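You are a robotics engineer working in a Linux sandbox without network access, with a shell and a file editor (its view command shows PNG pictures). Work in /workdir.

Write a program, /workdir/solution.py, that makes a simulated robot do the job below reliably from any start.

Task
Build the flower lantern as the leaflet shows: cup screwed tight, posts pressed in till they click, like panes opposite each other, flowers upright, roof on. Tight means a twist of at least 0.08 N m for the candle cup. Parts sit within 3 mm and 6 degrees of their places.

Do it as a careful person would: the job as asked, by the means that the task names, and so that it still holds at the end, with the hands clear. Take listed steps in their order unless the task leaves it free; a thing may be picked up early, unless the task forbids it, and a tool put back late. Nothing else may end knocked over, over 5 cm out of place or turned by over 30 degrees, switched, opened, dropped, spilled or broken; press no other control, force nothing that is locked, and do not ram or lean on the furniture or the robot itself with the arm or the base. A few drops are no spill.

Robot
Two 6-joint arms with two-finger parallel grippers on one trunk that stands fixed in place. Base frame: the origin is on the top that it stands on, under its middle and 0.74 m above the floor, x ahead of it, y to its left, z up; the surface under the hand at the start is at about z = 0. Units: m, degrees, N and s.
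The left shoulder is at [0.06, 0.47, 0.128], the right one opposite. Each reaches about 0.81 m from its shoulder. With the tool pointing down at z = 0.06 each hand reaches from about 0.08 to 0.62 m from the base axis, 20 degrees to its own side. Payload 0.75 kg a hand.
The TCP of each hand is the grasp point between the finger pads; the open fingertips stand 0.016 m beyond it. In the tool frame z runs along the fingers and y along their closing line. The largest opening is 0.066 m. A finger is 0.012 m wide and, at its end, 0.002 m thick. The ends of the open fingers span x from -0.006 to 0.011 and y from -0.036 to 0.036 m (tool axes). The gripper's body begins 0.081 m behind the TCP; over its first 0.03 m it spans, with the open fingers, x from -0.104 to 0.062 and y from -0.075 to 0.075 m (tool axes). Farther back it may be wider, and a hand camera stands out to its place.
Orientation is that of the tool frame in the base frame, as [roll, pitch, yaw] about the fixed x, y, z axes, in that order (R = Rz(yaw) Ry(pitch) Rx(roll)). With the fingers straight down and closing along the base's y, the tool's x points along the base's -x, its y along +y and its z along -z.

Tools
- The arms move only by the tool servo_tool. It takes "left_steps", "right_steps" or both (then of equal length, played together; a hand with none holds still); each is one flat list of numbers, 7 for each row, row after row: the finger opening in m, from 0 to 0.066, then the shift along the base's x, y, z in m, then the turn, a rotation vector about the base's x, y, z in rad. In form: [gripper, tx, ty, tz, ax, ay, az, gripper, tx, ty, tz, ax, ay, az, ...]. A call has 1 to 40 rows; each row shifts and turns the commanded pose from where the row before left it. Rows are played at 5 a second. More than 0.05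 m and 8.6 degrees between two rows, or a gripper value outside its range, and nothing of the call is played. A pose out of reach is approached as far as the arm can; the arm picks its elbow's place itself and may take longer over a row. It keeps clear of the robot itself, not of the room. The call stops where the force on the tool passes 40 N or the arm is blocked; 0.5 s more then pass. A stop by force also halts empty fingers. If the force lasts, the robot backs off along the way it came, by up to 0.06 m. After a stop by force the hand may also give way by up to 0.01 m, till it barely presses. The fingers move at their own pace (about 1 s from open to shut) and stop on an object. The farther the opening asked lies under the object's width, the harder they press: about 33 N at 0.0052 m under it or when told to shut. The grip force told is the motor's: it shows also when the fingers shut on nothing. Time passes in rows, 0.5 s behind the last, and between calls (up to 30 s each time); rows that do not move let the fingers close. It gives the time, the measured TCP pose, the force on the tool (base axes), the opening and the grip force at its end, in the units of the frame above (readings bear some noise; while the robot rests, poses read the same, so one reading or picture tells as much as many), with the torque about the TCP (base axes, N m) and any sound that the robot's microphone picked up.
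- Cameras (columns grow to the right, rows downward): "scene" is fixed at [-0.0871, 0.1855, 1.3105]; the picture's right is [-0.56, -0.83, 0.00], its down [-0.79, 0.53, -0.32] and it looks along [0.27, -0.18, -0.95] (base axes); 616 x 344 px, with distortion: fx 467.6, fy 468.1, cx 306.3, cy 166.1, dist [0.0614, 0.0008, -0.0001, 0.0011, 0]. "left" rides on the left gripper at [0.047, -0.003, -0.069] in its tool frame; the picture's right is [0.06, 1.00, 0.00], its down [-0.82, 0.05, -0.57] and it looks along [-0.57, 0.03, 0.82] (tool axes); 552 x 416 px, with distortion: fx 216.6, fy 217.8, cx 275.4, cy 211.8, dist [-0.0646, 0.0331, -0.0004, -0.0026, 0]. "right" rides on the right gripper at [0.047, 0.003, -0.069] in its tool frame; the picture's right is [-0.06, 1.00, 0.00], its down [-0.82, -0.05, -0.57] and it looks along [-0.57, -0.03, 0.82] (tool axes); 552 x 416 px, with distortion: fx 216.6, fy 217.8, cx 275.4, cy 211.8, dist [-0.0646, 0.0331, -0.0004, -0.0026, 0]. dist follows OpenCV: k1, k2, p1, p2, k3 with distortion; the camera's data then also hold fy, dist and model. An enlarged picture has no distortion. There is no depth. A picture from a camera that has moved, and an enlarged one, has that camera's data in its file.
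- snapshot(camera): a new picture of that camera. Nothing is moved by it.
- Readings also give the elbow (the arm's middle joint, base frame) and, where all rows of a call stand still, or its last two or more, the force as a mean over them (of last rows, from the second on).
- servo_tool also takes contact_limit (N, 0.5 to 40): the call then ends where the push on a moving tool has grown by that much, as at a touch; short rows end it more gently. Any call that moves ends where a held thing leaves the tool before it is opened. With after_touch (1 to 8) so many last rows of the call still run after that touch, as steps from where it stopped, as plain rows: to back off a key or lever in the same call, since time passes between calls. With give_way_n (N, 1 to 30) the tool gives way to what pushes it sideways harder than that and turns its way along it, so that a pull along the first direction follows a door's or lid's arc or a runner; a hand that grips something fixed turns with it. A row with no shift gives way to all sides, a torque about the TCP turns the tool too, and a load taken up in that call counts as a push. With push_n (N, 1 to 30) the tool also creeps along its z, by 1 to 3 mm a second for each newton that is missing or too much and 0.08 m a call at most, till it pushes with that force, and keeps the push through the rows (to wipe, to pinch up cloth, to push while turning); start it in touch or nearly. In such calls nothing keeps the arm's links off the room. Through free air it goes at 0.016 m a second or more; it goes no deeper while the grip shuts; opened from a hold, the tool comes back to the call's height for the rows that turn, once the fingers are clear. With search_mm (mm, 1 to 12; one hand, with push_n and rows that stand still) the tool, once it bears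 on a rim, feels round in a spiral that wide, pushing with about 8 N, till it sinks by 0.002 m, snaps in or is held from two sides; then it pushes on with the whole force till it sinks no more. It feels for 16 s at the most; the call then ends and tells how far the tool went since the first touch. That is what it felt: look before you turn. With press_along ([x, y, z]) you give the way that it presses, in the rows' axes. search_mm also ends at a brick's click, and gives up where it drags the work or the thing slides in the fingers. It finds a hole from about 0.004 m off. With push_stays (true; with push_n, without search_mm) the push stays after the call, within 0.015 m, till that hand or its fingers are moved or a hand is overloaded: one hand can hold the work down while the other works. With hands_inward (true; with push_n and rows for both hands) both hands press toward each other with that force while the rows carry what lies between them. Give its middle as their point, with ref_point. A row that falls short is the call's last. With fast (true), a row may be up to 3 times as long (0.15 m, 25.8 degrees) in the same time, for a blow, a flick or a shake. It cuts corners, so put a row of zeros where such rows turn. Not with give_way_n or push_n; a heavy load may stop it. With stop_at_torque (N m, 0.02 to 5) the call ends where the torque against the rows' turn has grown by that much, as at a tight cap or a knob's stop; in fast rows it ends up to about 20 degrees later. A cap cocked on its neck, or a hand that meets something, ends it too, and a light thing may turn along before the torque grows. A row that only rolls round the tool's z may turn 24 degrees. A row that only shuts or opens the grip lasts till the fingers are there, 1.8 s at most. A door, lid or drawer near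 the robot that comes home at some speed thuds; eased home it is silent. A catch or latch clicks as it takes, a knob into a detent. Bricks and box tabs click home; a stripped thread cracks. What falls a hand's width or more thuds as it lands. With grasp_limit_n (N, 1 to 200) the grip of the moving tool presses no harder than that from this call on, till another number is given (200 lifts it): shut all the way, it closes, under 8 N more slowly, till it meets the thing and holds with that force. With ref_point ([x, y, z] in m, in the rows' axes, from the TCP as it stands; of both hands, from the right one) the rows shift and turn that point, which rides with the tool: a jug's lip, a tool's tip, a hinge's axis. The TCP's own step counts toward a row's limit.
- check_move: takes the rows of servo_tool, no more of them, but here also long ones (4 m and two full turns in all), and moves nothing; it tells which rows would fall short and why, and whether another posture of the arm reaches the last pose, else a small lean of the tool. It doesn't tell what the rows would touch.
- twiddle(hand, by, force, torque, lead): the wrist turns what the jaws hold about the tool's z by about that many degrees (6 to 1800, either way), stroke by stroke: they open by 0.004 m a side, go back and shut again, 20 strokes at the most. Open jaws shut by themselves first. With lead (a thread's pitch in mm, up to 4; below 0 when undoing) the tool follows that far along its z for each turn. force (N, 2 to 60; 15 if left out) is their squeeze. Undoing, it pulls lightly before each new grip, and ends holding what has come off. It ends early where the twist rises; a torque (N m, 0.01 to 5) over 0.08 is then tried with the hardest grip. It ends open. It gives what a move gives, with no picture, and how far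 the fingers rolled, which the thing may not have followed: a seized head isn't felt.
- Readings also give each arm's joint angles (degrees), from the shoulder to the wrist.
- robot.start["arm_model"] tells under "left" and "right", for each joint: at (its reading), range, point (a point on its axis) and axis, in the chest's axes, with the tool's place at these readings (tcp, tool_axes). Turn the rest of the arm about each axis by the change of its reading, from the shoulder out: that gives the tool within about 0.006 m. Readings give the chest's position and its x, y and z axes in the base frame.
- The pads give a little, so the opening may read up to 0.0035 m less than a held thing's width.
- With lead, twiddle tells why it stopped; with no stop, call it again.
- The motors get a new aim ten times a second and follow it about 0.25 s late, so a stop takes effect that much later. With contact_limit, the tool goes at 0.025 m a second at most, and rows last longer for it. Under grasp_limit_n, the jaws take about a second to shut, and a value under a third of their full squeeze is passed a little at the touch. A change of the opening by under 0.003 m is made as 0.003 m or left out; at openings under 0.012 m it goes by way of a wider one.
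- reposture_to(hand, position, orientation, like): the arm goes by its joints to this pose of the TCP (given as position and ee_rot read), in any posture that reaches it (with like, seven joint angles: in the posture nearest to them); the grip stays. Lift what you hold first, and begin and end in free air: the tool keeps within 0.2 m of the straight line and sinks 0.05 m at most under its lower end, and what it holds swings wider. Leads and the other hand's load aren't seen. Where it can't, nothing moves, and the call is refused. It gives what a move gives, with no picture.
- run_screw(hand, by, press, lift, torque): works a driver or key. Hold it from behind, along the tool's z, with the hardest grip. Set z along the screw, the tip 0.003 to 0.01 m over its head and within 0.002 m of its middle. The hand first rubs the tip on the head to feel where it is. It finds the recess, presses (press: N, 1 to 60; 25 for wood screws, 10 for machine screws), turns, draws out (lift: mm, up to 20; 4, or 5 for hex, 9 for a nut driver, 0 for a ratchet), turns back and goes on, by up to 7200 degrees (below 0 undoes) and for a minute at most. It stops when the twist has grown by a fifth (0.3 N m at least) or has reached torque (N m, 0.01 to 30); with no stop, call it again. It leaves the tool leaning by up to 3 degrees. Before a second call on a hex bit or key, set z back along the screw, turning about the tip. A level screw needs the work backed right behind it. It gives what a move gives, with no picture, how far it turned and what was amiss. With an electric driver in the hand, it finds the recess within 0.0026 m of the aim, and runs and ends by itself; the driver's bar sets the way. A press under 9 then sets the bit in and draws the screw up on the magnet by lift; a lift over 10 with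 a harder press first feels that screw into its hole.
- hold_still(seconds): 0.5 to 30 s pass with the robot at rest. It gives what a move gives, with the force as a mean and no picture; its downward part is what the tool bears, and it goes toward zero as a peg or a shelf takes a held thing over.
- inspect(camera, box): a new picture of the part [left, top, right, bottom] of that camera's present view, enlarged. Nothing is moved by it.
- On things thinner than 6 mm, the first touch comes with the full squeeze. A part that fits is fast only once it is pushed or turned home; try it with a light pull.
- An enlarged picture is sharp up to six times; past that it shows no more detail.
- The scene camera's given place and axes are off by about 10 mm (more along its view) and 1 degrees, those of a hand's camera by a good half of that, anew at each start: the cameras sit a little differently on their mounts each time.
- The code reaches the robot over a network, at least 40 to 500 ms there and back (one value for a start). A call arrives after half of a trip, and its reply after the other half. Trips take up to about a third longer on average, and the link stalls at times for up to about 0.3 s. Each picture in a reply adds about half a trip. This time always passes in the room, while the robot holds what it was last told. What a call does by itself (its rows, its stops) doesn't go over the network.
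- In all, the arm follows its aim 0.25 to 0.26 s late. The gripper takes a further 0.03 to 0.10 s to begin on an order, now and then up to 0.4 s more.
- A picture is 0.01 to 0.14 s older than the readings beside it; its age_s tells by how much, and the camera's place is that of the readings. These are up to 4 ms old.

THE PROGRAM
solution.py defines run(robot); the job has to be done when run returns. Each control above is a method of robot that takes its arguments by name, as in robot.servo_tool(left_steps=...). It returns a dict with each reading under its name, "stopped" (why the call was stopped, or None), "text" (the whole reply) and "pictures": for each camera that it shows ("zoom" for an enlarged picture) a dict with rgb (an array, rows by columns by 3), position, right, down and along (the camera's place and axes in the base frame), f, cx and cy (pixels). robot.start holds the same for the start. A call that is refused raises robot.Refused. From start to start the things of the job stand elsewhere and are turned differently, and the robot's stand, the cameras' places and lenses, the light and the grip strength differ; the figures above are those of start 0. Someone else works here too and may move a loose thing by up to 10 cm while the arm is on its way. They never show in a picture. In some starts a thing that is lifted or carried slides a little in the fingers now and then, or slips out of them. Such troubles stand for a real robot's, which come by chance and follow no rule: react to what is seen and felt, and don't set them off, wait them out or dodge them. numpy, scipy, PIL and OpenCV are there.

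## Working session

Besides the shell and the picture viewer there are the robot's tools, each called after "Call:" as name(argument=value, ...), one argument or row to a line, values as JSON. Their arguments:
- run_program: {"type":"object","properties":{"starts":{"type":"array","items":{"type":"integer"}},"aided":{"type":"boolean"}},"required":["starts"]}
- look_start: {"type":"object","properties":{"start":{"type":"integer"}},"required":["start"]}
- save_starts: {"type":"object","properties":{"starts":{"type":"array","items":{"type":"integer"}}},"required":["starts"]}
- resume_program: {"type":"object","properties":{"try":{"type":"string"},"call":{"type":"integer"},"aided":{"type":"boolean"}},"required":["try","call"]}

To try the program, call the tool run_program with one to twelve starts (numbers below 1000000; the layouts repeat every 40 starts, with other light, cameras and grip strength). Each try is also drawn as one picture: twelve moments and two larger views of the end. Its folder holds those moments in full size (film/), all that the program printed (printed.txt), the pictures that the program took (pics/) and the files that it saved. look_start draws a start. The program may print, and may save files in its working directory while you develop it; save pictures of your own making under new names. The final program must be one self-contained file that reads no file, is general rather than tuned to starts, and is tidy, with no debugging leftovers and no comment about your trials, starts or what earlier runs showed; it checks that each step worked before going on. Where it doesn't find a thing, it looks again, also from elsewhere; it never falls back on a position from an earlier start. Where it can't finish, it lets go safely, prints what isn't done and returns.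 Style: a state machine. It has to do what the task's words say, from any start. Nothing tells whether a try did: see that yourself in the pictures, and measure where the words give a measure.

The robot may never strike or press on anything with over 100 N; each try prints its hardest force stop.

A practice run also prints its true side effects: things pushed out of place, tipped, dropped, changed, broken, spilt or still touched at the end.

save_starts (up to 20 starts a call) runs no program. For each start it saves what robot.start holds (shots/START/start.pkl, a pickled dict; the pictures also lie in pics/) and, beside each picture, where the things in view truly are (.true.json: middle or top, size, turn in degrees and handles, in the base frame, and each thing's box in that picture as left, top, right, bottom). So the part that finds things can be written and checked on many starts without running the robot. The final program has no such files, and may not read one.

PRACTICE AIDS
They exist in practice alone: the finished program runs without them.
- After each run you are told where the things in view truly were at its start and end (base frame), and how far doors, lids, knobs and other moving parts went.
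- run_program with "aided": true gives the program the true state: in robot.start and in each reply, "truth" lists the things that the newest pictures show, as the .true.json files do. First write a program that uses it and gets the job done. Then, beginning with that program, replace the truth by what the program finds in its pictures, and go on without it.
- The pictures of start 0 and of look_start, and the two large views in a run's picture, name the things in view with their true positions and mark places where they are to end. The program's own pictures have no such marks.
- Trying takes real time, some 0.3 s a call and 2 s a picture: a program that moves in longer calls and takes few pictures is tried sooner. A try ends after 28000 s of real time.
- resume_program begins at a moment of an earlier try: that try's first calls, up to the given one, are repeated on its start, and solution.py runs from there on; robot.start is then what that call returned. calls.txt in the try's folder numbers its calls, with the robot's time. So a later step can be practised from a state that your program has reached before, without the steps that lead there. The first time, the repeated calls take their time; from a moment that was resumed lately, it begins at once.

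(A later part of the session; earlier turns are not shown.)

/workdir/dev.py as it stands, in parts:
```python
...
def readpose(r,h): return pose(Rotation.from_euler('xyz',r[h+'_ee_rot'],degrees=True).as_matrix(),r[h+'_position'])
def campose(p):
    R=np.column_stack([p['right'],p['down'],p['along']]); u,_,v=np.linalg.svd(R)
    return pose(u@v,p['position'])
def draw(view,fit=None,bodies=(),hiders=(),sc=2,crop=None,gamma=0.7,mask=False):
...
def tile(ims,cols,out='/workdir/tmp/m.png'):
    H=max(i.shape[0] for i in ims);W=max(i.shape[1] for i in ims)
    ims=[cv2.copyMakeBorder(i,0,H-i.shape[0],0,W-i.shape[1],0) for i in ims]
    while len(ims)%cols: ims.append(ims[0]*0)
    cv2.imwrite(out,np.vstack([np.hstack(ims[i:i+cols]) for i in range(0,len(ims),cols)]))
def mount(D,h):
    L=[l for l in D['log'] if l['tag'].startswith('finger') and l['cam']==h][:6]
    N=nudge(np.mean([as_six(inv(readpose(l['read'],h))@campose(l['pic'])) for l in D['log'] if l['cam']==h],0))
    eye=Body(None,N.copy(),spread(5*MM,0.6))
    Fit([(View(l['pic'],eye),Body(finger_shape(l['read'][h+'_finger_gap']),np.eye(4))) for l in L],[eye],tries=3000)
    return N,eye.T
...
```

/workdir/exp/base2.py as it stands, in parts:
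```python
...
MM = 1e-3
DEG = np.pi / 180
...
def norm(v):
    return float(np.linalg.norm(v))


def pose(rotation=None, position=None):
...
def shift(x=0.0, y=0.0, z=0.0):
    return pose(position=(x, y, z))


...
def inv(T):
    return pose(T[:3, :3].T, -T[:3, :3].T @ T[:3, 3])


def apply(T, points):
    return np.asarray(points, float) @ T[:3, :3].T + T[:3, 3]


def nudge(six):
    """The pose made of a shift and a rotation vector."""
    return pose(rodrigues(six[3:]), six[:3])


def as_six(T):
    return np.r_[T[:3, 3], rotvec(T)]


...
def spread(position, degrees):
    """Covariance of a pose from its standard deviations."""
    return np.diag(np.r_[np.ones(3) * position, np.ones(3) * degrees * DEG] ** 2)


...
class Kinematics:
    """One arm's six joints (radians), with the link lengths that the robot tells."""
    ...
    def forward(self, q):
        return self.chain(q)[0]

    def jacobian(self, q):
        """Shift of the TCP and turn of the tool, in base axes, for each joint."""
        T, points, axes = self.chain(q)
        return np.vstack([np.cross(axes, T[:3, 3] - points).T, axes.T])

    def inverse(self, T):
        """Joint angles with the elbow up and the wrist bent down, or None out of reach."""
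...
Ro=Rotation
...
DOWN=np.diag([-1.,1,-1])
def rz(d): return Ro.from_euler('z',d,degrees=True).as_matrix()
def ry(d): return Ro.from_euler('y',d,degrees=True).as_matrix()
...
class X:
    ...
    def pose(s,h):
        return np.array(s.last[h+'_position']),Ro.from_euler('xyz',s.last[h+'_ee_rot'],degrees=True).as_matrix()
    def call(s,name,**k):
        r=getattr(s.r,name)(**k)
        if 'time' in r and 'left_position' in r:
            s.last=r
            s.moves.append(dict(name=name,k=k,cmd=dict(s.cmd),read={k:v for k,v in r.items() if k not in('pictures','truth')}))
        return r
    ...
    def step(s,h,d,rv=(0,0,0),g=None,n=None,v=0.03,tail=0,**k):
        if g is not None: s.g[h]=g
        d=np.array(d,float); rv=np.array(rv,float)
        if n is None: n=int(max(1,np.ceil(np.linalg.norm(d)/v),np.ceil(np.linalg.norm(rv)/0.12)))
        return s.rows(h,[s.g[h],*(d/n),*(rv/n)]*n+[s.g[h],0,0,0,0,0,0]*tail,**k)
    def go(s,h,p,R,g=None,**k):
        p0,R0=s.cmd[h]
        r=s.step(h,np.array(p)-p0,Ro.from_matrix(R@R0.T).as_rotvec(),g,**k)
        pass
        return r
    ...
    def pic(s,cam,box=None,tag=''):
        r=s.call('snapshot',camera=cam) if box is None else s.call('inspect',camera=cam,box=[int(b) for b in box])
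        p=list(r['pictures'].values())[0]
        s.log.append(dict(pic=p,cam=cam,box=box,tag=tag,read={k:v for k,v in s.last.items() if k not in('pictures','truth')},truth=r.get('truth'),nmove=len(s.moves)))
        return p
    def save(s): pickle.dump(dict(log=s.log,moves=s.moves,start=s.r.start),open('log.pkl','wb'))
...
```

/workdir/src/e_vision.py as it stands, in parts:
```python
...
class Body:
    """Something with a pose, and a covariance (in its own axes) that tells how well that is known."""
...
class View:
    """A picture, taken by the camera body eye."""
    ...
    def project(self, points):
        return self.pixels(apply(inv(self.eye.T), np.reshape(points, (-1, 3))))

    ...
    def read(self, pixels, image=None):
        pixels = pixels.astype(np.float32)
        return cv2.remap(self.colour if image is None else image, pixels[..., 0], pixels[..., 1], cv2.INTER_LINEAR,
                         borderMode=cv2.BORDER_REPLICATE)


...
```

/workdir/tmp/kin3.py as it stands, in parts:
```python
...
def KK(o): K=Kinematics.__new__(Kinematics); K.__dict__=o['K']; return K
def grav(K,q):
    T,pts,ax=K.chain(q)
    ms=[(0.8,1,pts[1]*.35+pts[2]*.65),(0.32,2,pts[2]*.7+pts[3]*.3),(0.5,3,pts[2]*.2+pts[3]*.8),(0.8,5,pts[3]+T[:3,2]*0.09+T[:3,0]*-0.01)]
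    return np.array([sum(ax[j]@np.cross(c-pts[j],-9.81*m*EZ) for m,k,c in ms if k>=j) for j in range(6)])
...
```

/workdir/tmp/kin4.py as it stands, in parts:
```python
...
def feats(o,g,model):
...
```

```bash
cd /workdir; cat > tmp/kin5.py <<'E'
import sys,time; sys.path.insert(0,'/workdir')
from dev import *
from scipy.optimize import least_squares
exec(open('tmp/kin4.py').read().split('for run in(')[0].split('least_squares\n',1)[1])
for run in('006_start12','006_start3','006_start25'):
  for h in('left','right'):
    S=[o for o in O if o['run']==run and o['h']==h]; K=KK(S[0]); G=[grav(K,o['q']) for o in S]
    print(run,h,'fit sd',(np.median([np.sqrt(np.diag(o['cov'])) for o in S],0)*[1e3,1e3,1e3,57,57,57]).round(2))
    Wt=[np.linalg.inv(np.linalg.cholesky(o['cov']+spread(0.2*MM,0.03))) for o in S]
    for model in('','g','l','d','gd','gld'):
        F=[feats(o,g,model) for o,g in zip(S,G)]
        def res(x,raw=False):
            r=[]
            for o,f,w in zip(S,F,Wt):
                T=K.forward(o['q']+(x[12:].reshape(-1,6)*f).sum(0)*DEG)
                T=shift(*K.shoulder)@nudge(x[:6]*[MM,MM,MM,DEG,DEG,DEG])@shift(*-K.shoulder)@T@nudge(x[6:12]*[MM,MM,MM,DEG,DEG,DEG])
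                e=as_six(inv(T@o['M'])@o['eye']); r.append(e if raw else w@e)
            if raw: return np.array(r)
            return np.r_[np.ravel(r),x/np.r_[3,3,3,.4,.4,.4,1,1,1,.3,.3,.3,[3]*(len(x)-12)]]
        n=12+6*len(F[0]);f=least_squares(res,np.zeros(n),loss='soft_l1'); r=f.fun[:-n].reshape(-1,6)
        print('   ',model.ljust(5),'chi',r.std().round(2),'med',np.median(np.abs(r)).round(2),*([f.x[12:].reshape(-1,6).round(2).tolist()] if model in('g','d','l') else []))
        if model=='g' and run=='006_start3' and h=='right': print((res(f.x,True)*[1e3,1e3,1e3,57,57,57]).round(1)[:12],[round(o['sup'],2) for o in S])
E
python tmp/kin5.py
```

```text
006_start12 left fit sd [0.7  0.8  0.25 0.12 0.1  0.06]
          chi 1.42 med 0.43
    g     chi 1.36 med 0.41 [[0.97, 0.17, -0.1, -3.2, -1.59, 0.87], [0.0, -0.0, 0.05, -0.41, -0.36, 0.18]]
    l     chi 1.3 med 0.42 [[0.96, 0.14, 0.04, -3.2, -1.59, 0.89], [-0.05, 0.02, 0.07, 0.27, 0.15, -0.04]]
    d     chi 1.38 med 0.4 [[1.0, 0.34, 0.16, -3.19, -1.64, 0.9], [-0.01, 0.02, 0.03, 0.0, 0.03, -0.01]]
    gd    chi 1.32 med 0.36
    gld   chi 1.29 med 0.38
006_start12 right fit sd [0.35 0.46 0.21 0.09 0.07 0.05]
          chi 4.55 med 0.73
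    g     chi 4.29 med 0.78 [[0.57, 0.55, 1.62, -1.88, 0.5, -1.1], [0.0, -0.04, -0.36, -0.52, 0.03, -0.99]]
    l     chi 4.46 med 0.67 [[0.49, 0.4, 0.0, -1.87, 0.57, -1.2], [-0.11, -0.05, 0.12, 0.37, 0.15, -0.03]]
    d     chi 4.49 med 0.68 [[0.54, 0.58, 0.29, -1.9, 0.5, -1.15], [-0.01, 0.02, 0.05, 0.02, 0.05, -0.0]]
    gd    chi 4.26 med 0.68
    gld   chi 4.16 med 0.7
006_start3 left fit sd [0.62 0.67 0.24 0.11 0.09 0.06]
          chi 3.73 med 0.52
    g     chi 3.62 med 0.56 [[0.79, 0.09, 0.85, -3.01, 0.81, -0.07], [-0.0, -0.02, -0.26, -0.2, 0.16, 0.53]]
    l     chi 3.6 med 0.51 [[0.84, 0.15, -0.28, -3.02, 0.78, -0.04], [-0.17, 0.04, 0.15, 0.2, 0.25, -0.04]]
    d     chi 3.67 med 0.5 [[0.77, 0.13, -0.14, -3.03, 0.83, -0.08], [-0.01, 0.03, 0.04, -0.0, 0.03, -0.0]]
    gd    chi 3.56 med 0.57
    gld   chi 2.8 med 0.55
006_start3 right fit sd [0.39 0.37 0.19 0.09 0.07 0.05]
          chi 3.41 med 0.72
    g     chi 3.32 med 0.62 [[-0.62, -0.09, -0.35, 2.35, -1.31, 4.71], [-0.0, 0.04, 0.19, 0.2, 0.02, -0.53]]
[[-0.1  1.9 -1.8  0.4  0.3  0.1]
 [ 0.2  0.4  0.   0.2 -0.1 -0. ]
 [ 1.4  0.2  0.1 -0.1 -0.1 -0. ]
 [-0.6 -0.1  0.2 -0.   0.2  0. ]
 [ 1.6  1.8 -1.4  0.3  0.   0.1]
 [-0.5  0.4 -0.6  0.1  0.1  0.1]
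 [-0.3  0.3  0.3  0.1  0.1  0. ]
 [ 0.  -0.2  0.  -0.   0.  -0. ]
 [-0.   0.1 -0.3  0.  -0.  -0.2]
 [ 0.1  0.2  0.1 -0.  -0.   0. ]
 [ 5.9 -7.8  4.8 -1.2 -1.5 -1. ]
 [-0.9 -0.2  0.7 -0.1  0.1  0.1]] [np.float64(0.81), np.float64(0.82), np.float64(0.82), np.float64(0.83), np.float64(0.83), np.float64(0.83), np.float64(0.85), np.float64(0.84), np.float64(0.82), np.float64(0.86), np.float64(0.75), np.float64(0.91), np.float64(0.83), np.float64(0.9), np.float64(0.89), np.float64(0.73), np.float64(0.88), np.float64(0.9), np.float64(0.89), np.float64(0.87), np.float64(0.8), np.float64(0.92)]
    l     chi 3.34 med 0.73 [[-0.54, 0.07, 0.33, 2.31, -1.32, 4.78], [-0.07, 0.05, -0.06, -0.09, -0.14, -0.02]]
    d     chi 3.38 med 0.65 [[-0.64, 0.06, 0.36, 2.38, -1.35, 4.68], [0.01, 0.01, -0.02, 0.02, -0.02, 0.01]]
    gd    chi 3.32 med 0.64
    gld   chi 3.25 med 0.71
006_start25 left fit sd [0.57 0.64 0.35 0.11 0.08 0.06]
          chi 0.5 med 0.33
    g     chi 0.49 med 0.32 [[0.01, 0.17, -0.22, -0.08, 0.37, -0.14], [-0.0, 0.0, 0.02, -0.02, -0.02, 0.94]]
    l     chi 0.49 med 0.32 [[0.02, 0.18, -0.18, -0.08, 0.38, -0.1], [-0.02, 0.01, 0.01, 0.04, 0.01, -0.02]]
    d     chi 0.48 med 0.31 [[0.0, 0.18, -0.18, -0.08, 0.38, -0.13], [0.01, -0.0, -0.01, 0.02, -0.01, -0.0]]
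    gd    chi 0.47 med 0.3
    gld   chi 0.46 med 0.3
006_start25 right fit sd [0.38 0.38 0.21 0.07 0.06 0.04]
          chi 0.64 med 0.44
    g     chi 0.63 med 0.42 [[0.5, 0.49, 0.67, -1.66, 0.26, -1.27], [0.0, -0.01, -0.17, 0.11, 0.04, -0.44]]
    l     chi 0.63 med 0.46 [[0.51, 0.48, -0.01, -1.66, 0.25, -1.27], [-0.06, -0.06, -0.07, -0.11, -0.01, 0.0]]
    d     chi 0.64 med 0.39 [[0.5, 0.45, -0.07, -1.69, 0.3, -1.27], [-0.0, 0.0, 0.0, -0.01, -0.0, 0.01]]
    gd    chi 0.62 med 0.38
    gld   chi 0.61 med 0.39
```

```bash
cd /workdir; cat exp/base2.py > solution.py; cat >> solution.py <<'E'

def run(robot):
    x=X(robot)
    K={h:Kinematics(robot.start,h) for h in x.g}
    for h,sg in(('left',1),('right',-1)):
        x.cmd[h]=(x.cmd[h][0],DOWN)
        x.go(h,[0.22,0.32*sg,0.3],DOWN)
    # gripper pictures
    x.go('right',[0.25,-0.16,0.2],DOWN,tail=3)
    x.go('left',[0.25,0.10,0.25],rz(-90)@ry(-50)@DOWN,tail=3)
    x.pic('left',tag='finger')
    for yaw in(0,45,90,135,180):
        x.go('right',[0.25,-0.16,0.2],rz(yaw)@DOWN,g=0.066 if yaw!=135 else 0.01,tail=3); x.pic('left',tag='grip')
    x.go('right',[0.22,-0.32,0.3],rz(90)@DOWN,g=0.066)
    out=[]
    def err(h,p,R):
        p1,R1=x.pose(h); return np.array(p)-p1,Ro.from_matrix(R@R1.T).as_rotvec()
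    def rel(h,p,R,tail=0,gain=1,**k):
        d,r=err(h,p,R); x.step(h,d*gain,r*gain,tail=tail,**k)
    h='left'
    for p,R in(([0.3,0.05,0.24],rz(-90)@ry(-20)@DOWN),([0.35,-0.1,0.24],rz(-90)@ry(-60)@DOWN),([0.28,0.2,0.24],rz(-90)@DOWN)):
        p=np.array(p)
        for mode in range(3):
            rel(h,p+[-0.05,0.08,0.04],R); rel(h,p+[0,0,0.03],R,tail=1); E=[]
            zs={0:[0]*10,1:[22,15,10,6,3,1,0,0,0,0],2:[20,14,10,8,6,4,2,0,-2,-4]}[mode]
            for z in zs:
                t=p+[0,0,z*1e-3]
                rel(h,t,R,tail=0 if mode<2 else 2); d,r=err(h,t,R); E.append(np.r_[d*1e3,r/DEG])
                out.append((mode,K[h].inverse(pose(R,t)),K[h].inverse(pose(*x.pose(h)[::-1])),K[h].inverse(pose(*x.cmd[h][::-1])),E[-1]))
            x.call('hold_still',seconds=3); d,r=err(h,t,R); E.append(np.r_[d*1e3,r/DEG])
            out.append((mode,K[h].inverse(pose(R,t)),K[h].inverse(pose(*x.pose(h)[::-1])),K[h].inverse(pose(*x.cmd[h][::-1])),E[-1]))
    pickle.dump(out,open('set.pkl','wb'))
    x.save()
E
```

```text
(no output)
```

Call:
run_program(
  starts=[25],
)

```text
start 25: the program ran to its end; ended at 189 s after 133 calls; force stops 0; side effects: none; picture: runs/009_start25/film.png
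truly, at the start (base frame, m): lantern plinth middle [0.313, -0.1, 0.025], turned -90.0 degrees; beeswax candle middle [0.126, 0.004, 0.032], turned -155.0 degrees; lavender pane middle [0.373, -0.255, 0.067], turned -90.0 degrees; heather pane middle [0.373, -0.38, 0.067], turned -90.0 degrees; heather pane middle [0.253, -0.255, 0.067], turned -90.0 degrees; lavender pane middle [0.253, -0.38, 0.067], turned -90.0 degrees; lantern roof middle [0.368, 0.08, 0.04], turned -90.0 degrees; candle cup middle [0.258, 0.007, 0.024], turned -95.0 degrees; grooved post middle [0.228, 0.205, 0.081], turned -90.0 degrees; grooved post middle [0.288, 0.205, 0.081], turned -90.0 degrees; grooved post middle [0.348, 0.205, 0.081], turned -90.0 degrees; grooved post middle [0.408, 0.205, 0.081], turned -90.0 degrees; flower lantern work board middle [0.313, -0.1, 0.014], turned -90.0 degrees; flower lantern leaflet middle [0.569, -0.132, 0.133], turned -91.0 degrees; pink fluted bead middle [0.383, 0.35, 0.023], turned -90.0 degrees; purple square bead middle [0.253, 0.35, 0.024], turned -42.0 degrees
truly, at the end (base frame, m): lantern plinth middle [0.313, -0.1, 0.025], turned -90.0 degrees; beeswax candle middle [0.126, 0.004, 0.032], turned -155.0 degrees; lavender pane middle [0.373, -0.255, 0.067], turned -90.0 degrees; heather pane middle [0.373, -0.38, 0.067], turned -90.0 degrees; heather pane middle [0.253, -0.255, 0.067], turned -90.0 degrees; lavender pane middle [0.253, -0.38, 0.067], turned -90.0 degrees; lantern roof middle [0.368, 0.08, 0.04], turned -90.0 degrees; candle cup middle [0.258, 0.007, 0.024], turned -95.0 degrees; grooved post middle [0.228, 0.205, 0.081], turned -90.0 degrees; grooved post middle [0.288, 0.205, 0.081], turned -90.0 degrees; grooved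 post middle [0.348, 0.205, 0.081], turned -90.0 degrees; grooved post middle [0.408, 0.205, 0.081], turned -90.0 degrees; purple square bead middle [0.253, 0.35, 0.024], turned -42.0 degrees; pink fluted bead middle [0.383, 0.35, 0.023], turned -90.0 degrees; green ball bead middle [0.243, 0.45, 0.029], turned -90.0 degrees; blue cone bead middle [0.383, 0.45, 0.025], turned -90.0 degrees
```

```bash
cd /workdir; cat > tmp/g1.py <<'E'
import sys; sys.path.insert(0,'/workdir')
from dev import *
S=pickle.load(open('runs/009_start25/set.pkl','rb'))
for i in range(0,len(S),11):
    B=S[i:i+11]; print('mode',B[0][0])
    for a in range(3): print('  xyz'[a+2],np.array([b[4][a] for b in B]).round(1).tolist())
    print('ang',np.array([norm(b[4][3:]) for b in B]).round(1).tolist())
print(np.array([np.r_[(b[1]-b[2])/DEG,(b[3]-b[2])/DEG] for b in S[:22]]).round(2))
D=pickle.load(open('runs/009_start25/log.pkl','rb'))
N,M=mount(D,'left'); ims=[]
KR=Kinematics(D['start'],'right');KL=Kinematics(D['start'],'left')
for l in D['log'][1:]:
    tl=KL.forward(KL.inverse(campose(l['pic'])@inv(N))+np.array([0.01,0.17,-0.15,-0.08,0.37,-0.14])*DEG)
    tr=KR.forward(KR.inverse(readpose(l['read'],'right'))+np.array([0.5,0.48,0,-1.66,0.25,-1.27])*DEG)
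    v=View(l['pic'],Body(None,tl@M)); im=draw(v,sc=1.15,gamma=0.55)
    def line(a,b,c):
        p=v.project(apply(tr,np.linspace(a,b,10)*MM))*1.15; cv2.polylines(im,[p.astype(np.int32)],False,c,1,cv2.LINE_AA)
    eye=inv(tr)@v.eye.T; ax=0 if abs(eye[1,3])>abs(eye[0,3]) else 1
    for z in range(-200,1,50):
        a=np.array([0,0,z]);d=np.eye(3)[ax]*100;line(a-d,a+d,(0,255,0))
    for u in range(-100,101,50):
        a=np.eye(3)[ax]*u; line(a,a+[0,0,-200],(0,0,255) if u>0 else (0,255,0))
    ims.append(im)
tile(ims,3)
E
python tmp/g1.py
```

```text
mode 0
x [-2.0, -0.9, 1.4, 1.7, 1.0, 0.8, -0.3, -0.8, -1.0, -0.5, -0.6]
y [2.4, 1.6, -0.1, 0.3, -0.2, -0.4, -1.2, -0.4, 0.0, -0.7, -0.5]
z [3.6, 4.8, 0.5, 0.6, 0.4, 0.3, -4.0, -4.4, -3.3, -1.0, -0.2]
ang [0.5, 0.6, 0.1, 0.3, 0.3, 0.2, 0.4, 0.5, 0.5, 0.3, 0.2]
mode 1
x [0.4, 0.3, -0.8, -0.6, -1.0, 1.4, 1.5, 0.4, -0.9, -0.7, -0.7]
y [0.5, 0.0, 1.2, 0.9, 1.1, -0.2, -0.2, 0.7, -0.4, -1.6, -1.7]
z [-5.3, -0.1, 4.0, 2.7, 7.3, 2.2, 0.1, -0.4, -0.8, -0.5, -1.9]
ang [0.8, 0.4, 0.4, 0.5, 0.6, 0.4, 0.4, 0.4, 0.3, 0.6, 0.6]
mode 2
x [0.1, 0.8, 0.3, 0.2, 0.9, -0.4, -0.8, -1.3, -0.5, -0.8, -0.5]
y [0.6, 0.3, 0.5, 1.3, 1.1, 0.6, -0.3, -0.3, -0.3, -0.2, -0.5]
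z [-5.1, 0.2, 0.9, 1.1, 3.6, 1.8, 1.2, 4.6, 2.2, -1.8, -2.1]
ang [0.6, 0.2, 0.2, 0.1, 0.4, 0.3, 0.4, 0.3, 0.3, 0.5, 0.5]
mode 0
x [0.3, 1.6, 0.6, 0.4, 0.7, 0.0, -1.2, -1.6, -1.4, -0.6, -0.4]
y [1.1, 1.0, 0.6, 0.5, 0.4, 0.4, -0.6, -0.4, -0.3, 0.2, 0.6]
z [-6.1, 0.3, 1.5, 2.0, 2.8, 1.4, 3.0, 2.6, 2.4, 1.1, 0.1]
ang [0.5, 0.6, 0.2, 0.3, 0.5, 0.3, 0.4, 0.4, 0.5, 0.2, 0.2]
mode 1
x [0.7, 0.1, 2.1, 1.7, -1.1, -0.7, -0.6, -0.4, 0.6, 0.6, 0.4]
y [0.0, 1.7, 1.1, 1.0, -0.2, -0.1, -0.1, -0.2, -0.4, -0.2, 0.0]
z [-2.0, -3.5, 0.9, -1.5, 2.2, 1.0, 0.4, 0.8, 1.4, 1.2, 1.2]
ang [0.1, 0.7, 0.3, 0.4, 0.4, 0.2, 0.3, 0.3, 0.4, 0.5, 0.5]
mode 2
x [-0.4, -0.4, 0.9, 0.9, 0.3, 0.3, -1.0, -0.4, -1.1, 1.2, 1.3]
y [0.0, 1.7, 0.7, 0.7, 0.3, 0.2, -0.5, -0.3, -0.2, -0.1, -0.3]
z [-0.2, -2.5, 3.6, 1.8, -0.3, -2.2, 1.7, 0.4, -1.0, -0.6, 0.4]
ang [0.3, 0.4, 0.2, 0.1, 0.1, 0.3, 0.2, 0.2, 0.2, 0.4, 0.4]
mode 0
x [-0.7, 0.3, 0.3, 0.4, 0.3, -0.1, -0.3, -0.4, -0.8, -0.8, -0.6]
y [1.6, 0.2, 0.2, 0.3, 0.3, -0.8, -0.6, -0.1, 1.0, 1.0, 0.9]
z [-5.5, 1.3, 1.5, 1.6, 1.5, 0.4, -0.1, -0.2, -0.1, 0.0, 0.2]
ang [0.6, 0.2, 0.2, 0.1, 0.1, 0.2, 0.2, 0.2, 0.2, 0.3, 0.2]
mode 1
x [-0.3, -0.7, -0.1, -0.6, 0.4, 0.3, -0.7, -0.7, -0.7, 0.2, 0.5]
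y [0.2, 1.7, 0.4, 1.4, 0.2, 0.1, -0.6, -0.7, -0.7, 0.1, 0.0]
z [-2.5, -0.8, 0.6, 3.7, 2.4, -0.1, -0.7, 0.2, 0.2, 0.3, 0.0]
ang [0.3, 0.1, 0.5, 0.4, 0.6, 0.1, 0.1, 0.2, 0.2, 0.2, 0.2]
mode 2
x [0.0, 0.4, 0.0, -0.3, -0.1, -1.1, 0.0, 0.1, 0.3, 0.4, 0.6]
y [0.7, 0.4, 1.2, -0.1, -0.5, 0.3, 0.9, 0.8, 0.4, 0.2, -0.1]
z [-3.9, 0.2, -0.2, 0.1, 1.4, 1.6, 2.7, 0.7, 0.6, 0.2, 0.2]
ang [0.6, 0.2, 0.2, 0.4, 0.4, 0.2, 0.2, 0.2, 0.2, 0.2, 0.1]
[[-0.07 -0.92  0.74  0.28 -0.24 -0.28  0.19 -1.31  2.14  0.1  -2.36 -0.22]
 [-0.11 -0.75  0.28  0.22 -0.11 -0.15  0.09 -2.05  2.39  0.33 -2.45 -0.37]
 [-0.11  0.15 -0.31 -0.06  0.12 -0.06 -0.03 -1.88  2.05  0.27 -2.31 -0.43]
 [-0.07  0.18 -0.42 -0.3   0.27  0.14 -0.1  -1.71  1.65 -0.03 -2.05 -0.3 ]
 [ 0.01  0.22 -0.44 -0.24  0.3   0.19 -0.09 -1.49  1.22 -0.27 -1.75 -0.1 ]
 [ 0.    0.27 -0.49 -0.16  0.36  0.18 -0.09 -1.21  0.73 -0.44 -1.4   0.07]
 [ 0.07  0.25  0.38  0.11 -0.44  0.2  -0.01 -0.96  1.12 -0.33 -1.85  0.27]
 [ 0.05  0.23  0.44  0.14 -0.22 -0.02  0.04 -0.73  1.56 -0.2  -2.06  0.27]
 [ 0.09  0.19  0.27  0.01  0.03 -0.    0.14 -0.53  1.81 -0.19 -2.02  0.26]
 [ 0.07  0.26 -0.23  0.06  0.25 -0.05  0.21 -0.26  1.56 -0.13 -1.76  0.21]
 [ 0.05  0.07 -0.06  0.1   0.06 -0.07  0.19 -0.45  1.73 -0.09 -1.96  0.2 ]
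 [-0.04  0.37  0.33 -0.09  0.09 -0.26  0.28 -0.23  1.89 -0.27 -1.96 -0.06]
 [ 0.01 -0.28  0.49 -0.07 -0.62 -0.02  0.29 -0.44  2.28 -0.33 -2.55 -0.07]
 [-0.01 -0.48 -0.01  0.02  0.15 -0.01  0.27 -0.87  2.19 -0.31 -2.38 -0.07]
 [ 0.   -0.54  0.34  0.   -0.29 -0.06  0.28 -1.4   2.51 -0.3  -2.66 -0.12]
 [-0.07 -0.53 -0.53  0.21  0.61 -0.29  0.21 -1.9   1.94 -0.08 -2.04 -0.4 ]
 [-0.11 -0.05 -0.28 -0.03 -0.05  0.15  0.09 -1.95  1.65 -0.1  -2.09 -0.25]
 [-0.12  0.1  -0.14 -0.02 -0.1   0.27 -0.03 -1.84  1.51 -0.13 -2.19  0.02]
 [-0.07  0.06 -0.06 -0.05  0.21  0.32 -0.09 -1.78  1.45 -0.19 -1.98  0.35]
 [ 0.12  0.14 -0.09 -0.01  0.19  0.2   0.03 -1.64  1.36 -0.21 -1.79  0.55]
 [ 0.17  0.13 -0.07  0.02 -0.17 -0.42  0.2  -1.51  1.29 -0.21 -1.96  0.14]
 [ 0.17  0.23  0.04  0.05 -0.23 -0.47  0.2  -1.42  1.4  -0.17 -2.02  0.08]]
```

View /workdir/tmp/m.png

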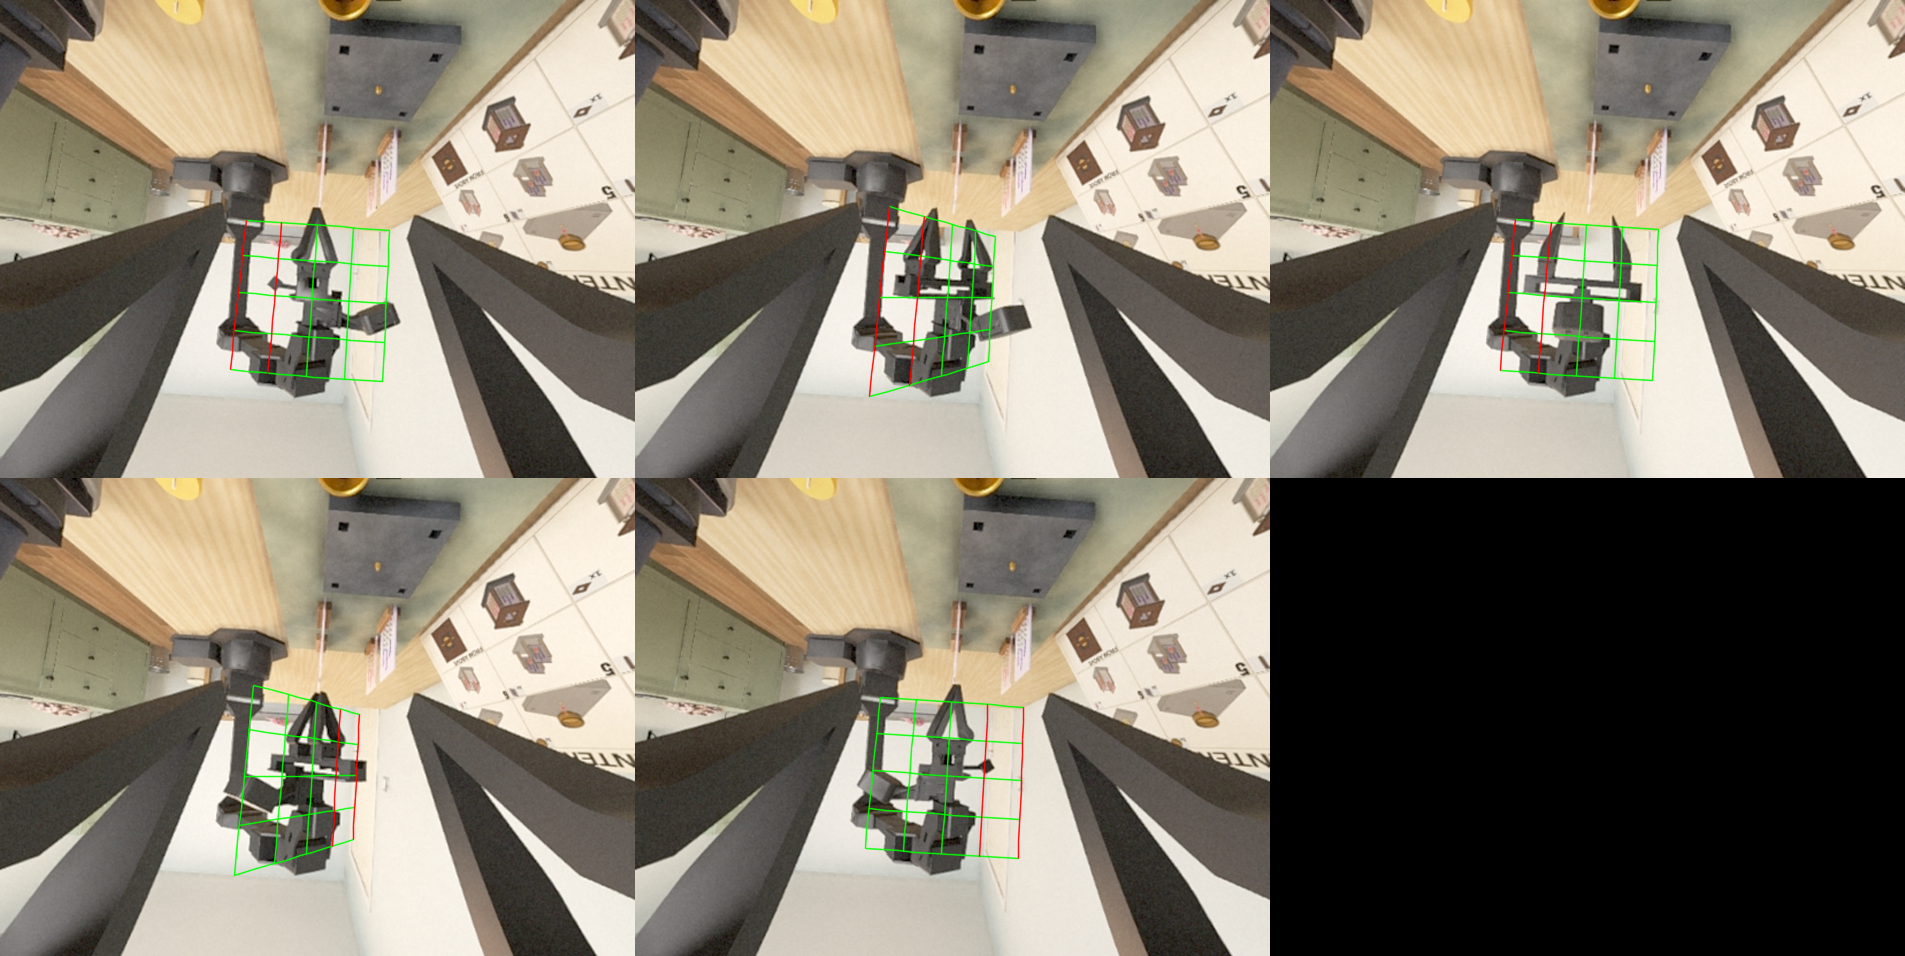

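```bash
cd /workdir; sed -i 's/sc=1.15,gamma=0.55/sc=4,gamma=0.5/; s/\*1\.15;/*4+1.5;/; s/ims.append(im)/ims.append(im[680:1420,740:1480])/; s/tile(ims,3)/tile([ims[0],ims[2]],2)/' tmp/g1.py; python tmp/g1.py >/dev/null; python - <<'E'
import json,glob,numpy as np
np.set_printoptions(precision=0,suppress=True,linewidth=200)
for s in range(0,40):
    T={}
    for f in glob.glob(f'/workdir/shots/{s}/pics/*.true.json'):
        for t in json.load(open(f))['things']: T[t['name']]=t
    b=T.get('flower lantern work board') or T.get('lantern plinth'); l=T.get('flower lantern leaflet')
    if not b or not l: print(s,'none'); continue
    a=np.radians(b['yaw']+90); R=np.array([[np.cos(a),np.sin(a)],[-np.sin(a),np.cos(a)]])
    print(s,R@(np.array(l['centre'][:2])-b['centre'][:2])*1000,round(l['yaw']-b['yaw']),end=' | ')
    if s<40:
        for n,t in T.items():
            if not any(k in n for k in('lantern','candle','pane','post','bead')): print(n,R@(np.array(t['centre'][:2])-b['centre'][:2])*1000,np.array(t['size'])*1000,end=';') if s%8==0 else 0
E
```

```text
0 [313. 100.] 11 | 1 [291.  -9.] 5 | 2 [293. -51.] -8 | 3 [253.  17.] 0 | 4 [273.  55.] 0 | 5 [263. -17.] -2 | 6 [274.  21.] 4 | 7 [260. -69.] -2 | 8 [303. -51.] -9 | 9 [266.  17.] 0 | 10 [323.  20.] 0 | 11 [264. -17.] 0 | 12 [258. -29.] 1 | 13 [ 291. -116.] 5 | 14 [259.  21.] -1 | 15 [257. -19.] -1 | 16 [300.  58.] 1 | 17 [265.  17.] -1 | 18 [258. -15.] 1 | 19 [254.  13.] 0 | 20 [269.   0.] 0 | 21 none
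22 [257. -76.] 0 | 23 [270.  67.] -1 | 24 [256.   3.] -1 | 25 [256. -32.] -1 | 26 [ 271. -120.] -3 | 27 [266. -46.] -4 | 28 [279.  29.] -2 | 29 [277. -23.] -4 | 30 [269.   0.] 0 | 31 [302.  18.] 1 | 32 [272.  22.] 0 | 33 [267.  75.] -1 | 34 [297. -12.] 8 | 35 [258.  -2.] -1 | 36 [273. -13.] -2 | 37 [257.  61.] -1 | 38 [268.   6.] 1 | 39 [279.  58.] 4 | 
```

View /workdir/tmp/m.png

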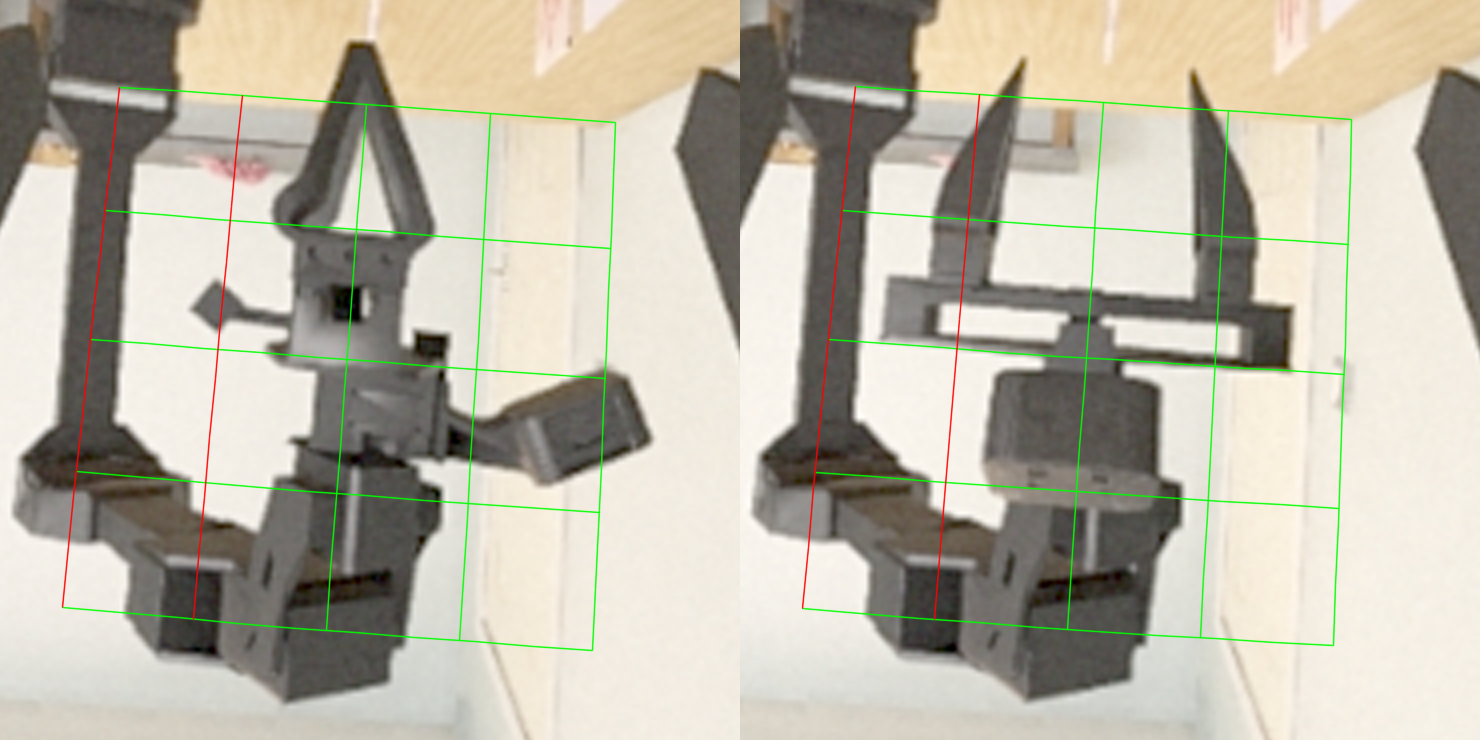

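```bash
cd /workdir; cat > tmp/st1.py <<'E'
import sys; sys.path.insert(0,'/workdir')
from dev import *
for run,h in(('009_start25','left'),('006_start3','left'),('006_start3','right'),('006_start12','left')):
    D=pickle.load(open(f'runs/{run}/log.pkl','rb')); K=Kinematics(D['start'],h)
    X=[];Y=[];Q=[]
    for m in D['moves']:
        r=m['read']; q=K.inverse(readpose(r,h)); qa=K.inverse(pose(m['cmd'][h][1],m['cmd'][h][0]))
        if q is None or qa is None or (m['name']=='servo_tool' and h+'_steps' not in m['k']): continue
        tau=K.jacobian(q).T@np.r_[r[h+'_ft_force'],r[h+'_torque']]
        X.append((qa-q)/DEG);Y.append(tau);Q.append(q)
    X=np.array(X);Y=np.array(Y);Q=np.array(Q)
    print(run,h,len(X),'tau sd',Y.std(0),'mean',Y.mean(0),'max',np.abs(Y).max(0))
    if run.startswith('009'):
        ok=np.abs(np.diff(Q,axis=0)).max(1)<3*DEG; dX=np.diff(X,axis=0)[ok];dY=np.diff(Y,axis=0)[ok]
        print('k',(dX*dY).sum(0)/(dX*dX).sum(0),'corr',[np.corrcoef(dX[:,j],dY[:,j])[0,1].round(2) for j in range(6)])
        print(np.hstack([X,Y,np.vstack([np.zeros(6),np.diff(Q,axis=0)/DEG])])[5:32].round(2))
E
python tmp/st1.py
```

```text
009_start25 left 119 tau sd [0.372 0.727 1.36  0.14  0.89  0.033] mean [-0.043 -0.203 -0.626  0.019 -0.326 -0.006] max [1.085 1.995 3.068 0.335 2.145 0.09 ]
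k [ 0.105 -0.918 -1.675 -0.082 -0.158 -0.037] corr [np.float64(0.02), np.float64(-0.29), np.float64(-0.41), np.float64(-0.11), np.float64(-0.06), np.float64(-0.22)]
[[  0.09  -2.05   2.39   0.33  -2.45  -0.37  -0.66  -0.67  -3.07  -0.03  -2.15   0.03   0.03  -0.17   0.46   0.06  -0.13  -0.13]
 [ -0.03  -1.88   2.05   0.27  -2.31  -0.43  -0.59  -0.39  -2.86  -0.06  -2.06  -0.01   0.    -0.9    0.59   0.28  -0.23  -0.09]
 [ -0.1   -1.71   1.65  -0.03  -2.05  -0.3   -0.02   0.04  -2.21   0.09  -1.75  -0.05  -0.04  -0.03   0.11   0.24  -0.15  -0.2 ]
 [ -0.09  -1.49   1.22  -0.27  -1.75  -0.1   -0.71   1.03  -0.47  -0.15  -0.91   0.07  -0.08  -0.04   0.02  -0.06  -0.02  -0.05]
 [ -0.09  -1.21   0.73  -0.44  -1.4    0.07   0.18   0.69   0.37   0.09  -0.15   0.03   0.    -0.05   0.05  -0.08  -0.06   0.02]
 [ -0.01  -0.96   1.12  -0.33  -1.85   0.27   0.07   1.5    2.08  -0.15   0.87   0.01  -0.07   0.02  -0.88  -0.27   0.8   -0.03]
 [  0.04  -0.73   1.56  -0.2   -2.06   0.27   0.13   0.05   0.22   0.1    0.28  -0.     0.02   0.02  -0.06  -0.03  -0.23   0.22]
 [  0.14  -0.53   1.81  -0.19  -2.02   0.26   0.2   -0.7   -0.33   0.14  -0.     0.01  -0.04   0.04   0.17   0.13  -0.25  -0.02]
 [  0.21  -0.26   1.56  -0.13  -1.76   0.21   0.03  -1.25  -0.72   0.1    0.08   0.01   0.03  -0.07   0.5   -0.05  -0.22   0.05]
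 [  0.19  -0.45   1.73  -0.09  -1.96   0.2   -0.32  -0.33   0.47  -0.19   0.5   -0.02   0.01   0.2   -0.17  -0.04   0.19   0.02]
 [ -0.07  -1.5    1.86   0.01  -1.45   0.1   -0.35  -0.53  -2.29  -0.01  -1.57  -0.07  -0.29 -17.02  15.04   0.05   2.52   0.  ]
 [  0.32  -0.63   1.6   -0.19  -2.06   0.19  -0.19  -0.51   0.25  -0.09   0.57  -0.02  -0.03  16.77 -20.94   0.04   3.59   0.97]
 [  0.28  -0.23   1.89  -0.27  -1.96  -0.06   0.28  -1.26  -1.03   0.29  -0.14   0.     0.41   0.47   0.53  -0.06  -1.77   0.1 ]
 [  0.29  -0.44   2.28  -0.33  -2.55  -0.07  -0.16  -0.89  -0.89   0.1   -0.2    0.02  -0.05   0.44   1.49   0.03  -0.7   -0.52]
 [  0.27  -0.87   2.19  -0.31  -2.38  -0.07  -0.14  -0.9   -1.53   0.16  -0.72  -0.01   0.02   0.07   1.65  -0.06  -1.77  -0.21]
 [  0.28  -1.4    2.51  -0.3   -2.66  -0.12  -0.4   -0.69  -1.78   0.1   -1.02   0.04  -0.01  -0.03   0.54   0.05  -0.36  -0.12]
 [  0.21  -1.9    1.94  -0.08  -2.04  -0.4   -0.48  -0.17  -2.76   0.13  -2.07   0.04   0.07  -0.06   1.52  -0.19  -1.48   0.11]
 [  0.09  -1.95   1.65  -0.1   -2.09  -0.25   0.04   0.05  -1.42   0.1   -1.17   0.02   0.04  -0.51   0.17   0.26   0.27  -0.52]
 [ -0.03  -1.84   1.51  -0.13  -2.19   0.02  -0.51   0.88  -0.63  -0.16  -0.85   0.01   0.01  -0.17   0.08   0.    -0.15  -0.16]
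 [ -0.09  -1.78   1.45  -0.19  -1.98   0.35   0.26   0.69  -0.63   0.22  -0.77   0.03  -0.05   0.04  -0.08   0.02  -0.31  -0.05]
 [  0.03  -1.64   1.36  -0.21  -1.79   0.55   0.38   1.34   0.99  -0.02   0.04  -0.02  -0.19  -0.07   0.03  -0.03   0.02   0.12]
 [  0.2   -1.51   1.29  -0.21  -1.96   0.14   0.25   1.99   1.88  -0.03   0.47  -0.03  -0.06   0.01  -0.02  -0.03   0.36   0.61]
 [  0.2   -1.42   1.4   -0.17  -2.02   0.08  -0.25   1.     0.95  -0.12   0.18   0.03   0.01  -0.1   -0.11  -0.04   0.06   0.05]
 [  0.22  -1.63   2.25  -0.33  -1.81   0.18  -0.1   -0.06  -2.13   0.12  -1.69  -0.    -0.47 -17.51  13.92   0.29   2.83  -0.54]
 [  0.48  -0.59   1.5   -0.31  -2.07   0.26   0.18   0.94   2.56  -0.16   1.61  -0.01   0.34  17.24 -19.17  -0.45   2.6    1.04]
 [  0.36  -0.39   2.12  -0.14  -2.29  -0.02  -0.08  -1.13  -0.89   0.08  -0.08  -0.04   0.41   0.81   0.13  -0.09  -1.47   0.13]
 [  0.21  -0.33   2.     0.01  -2.27   0.01   0.11  -1.31  -1.01   0.16  -0.06  -0.02   0.04  -0.01   2.08   0.08  -1.42  -0.56]]
006_start3 left 20 tau sd [0.285 0.294 1.787 0.142 1.027 0.029] mean [0.004 0.185 0.319 0.002 0.05  0.007] max [0.562 1.009 2.528 0.313 1.696 0.06 ]
006_start3 right 21 tau sd [0.266 0.658 2.184 0.146 1.483 0.025] mean [ 0.007  0.316  0.213 -0.038  0.003  0.018] max [0.593 1.828 3.498 0.273 2.483 0.059]
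006_start12 left 21 tau sd [0.223 0.345 1.944 0.186 1.144 0.02 ] mean [-0.034  0.22   0.284  0.007 -0.007  0.011] max [0.491 0.775 2.664 0.513 1.783 0.043]
```

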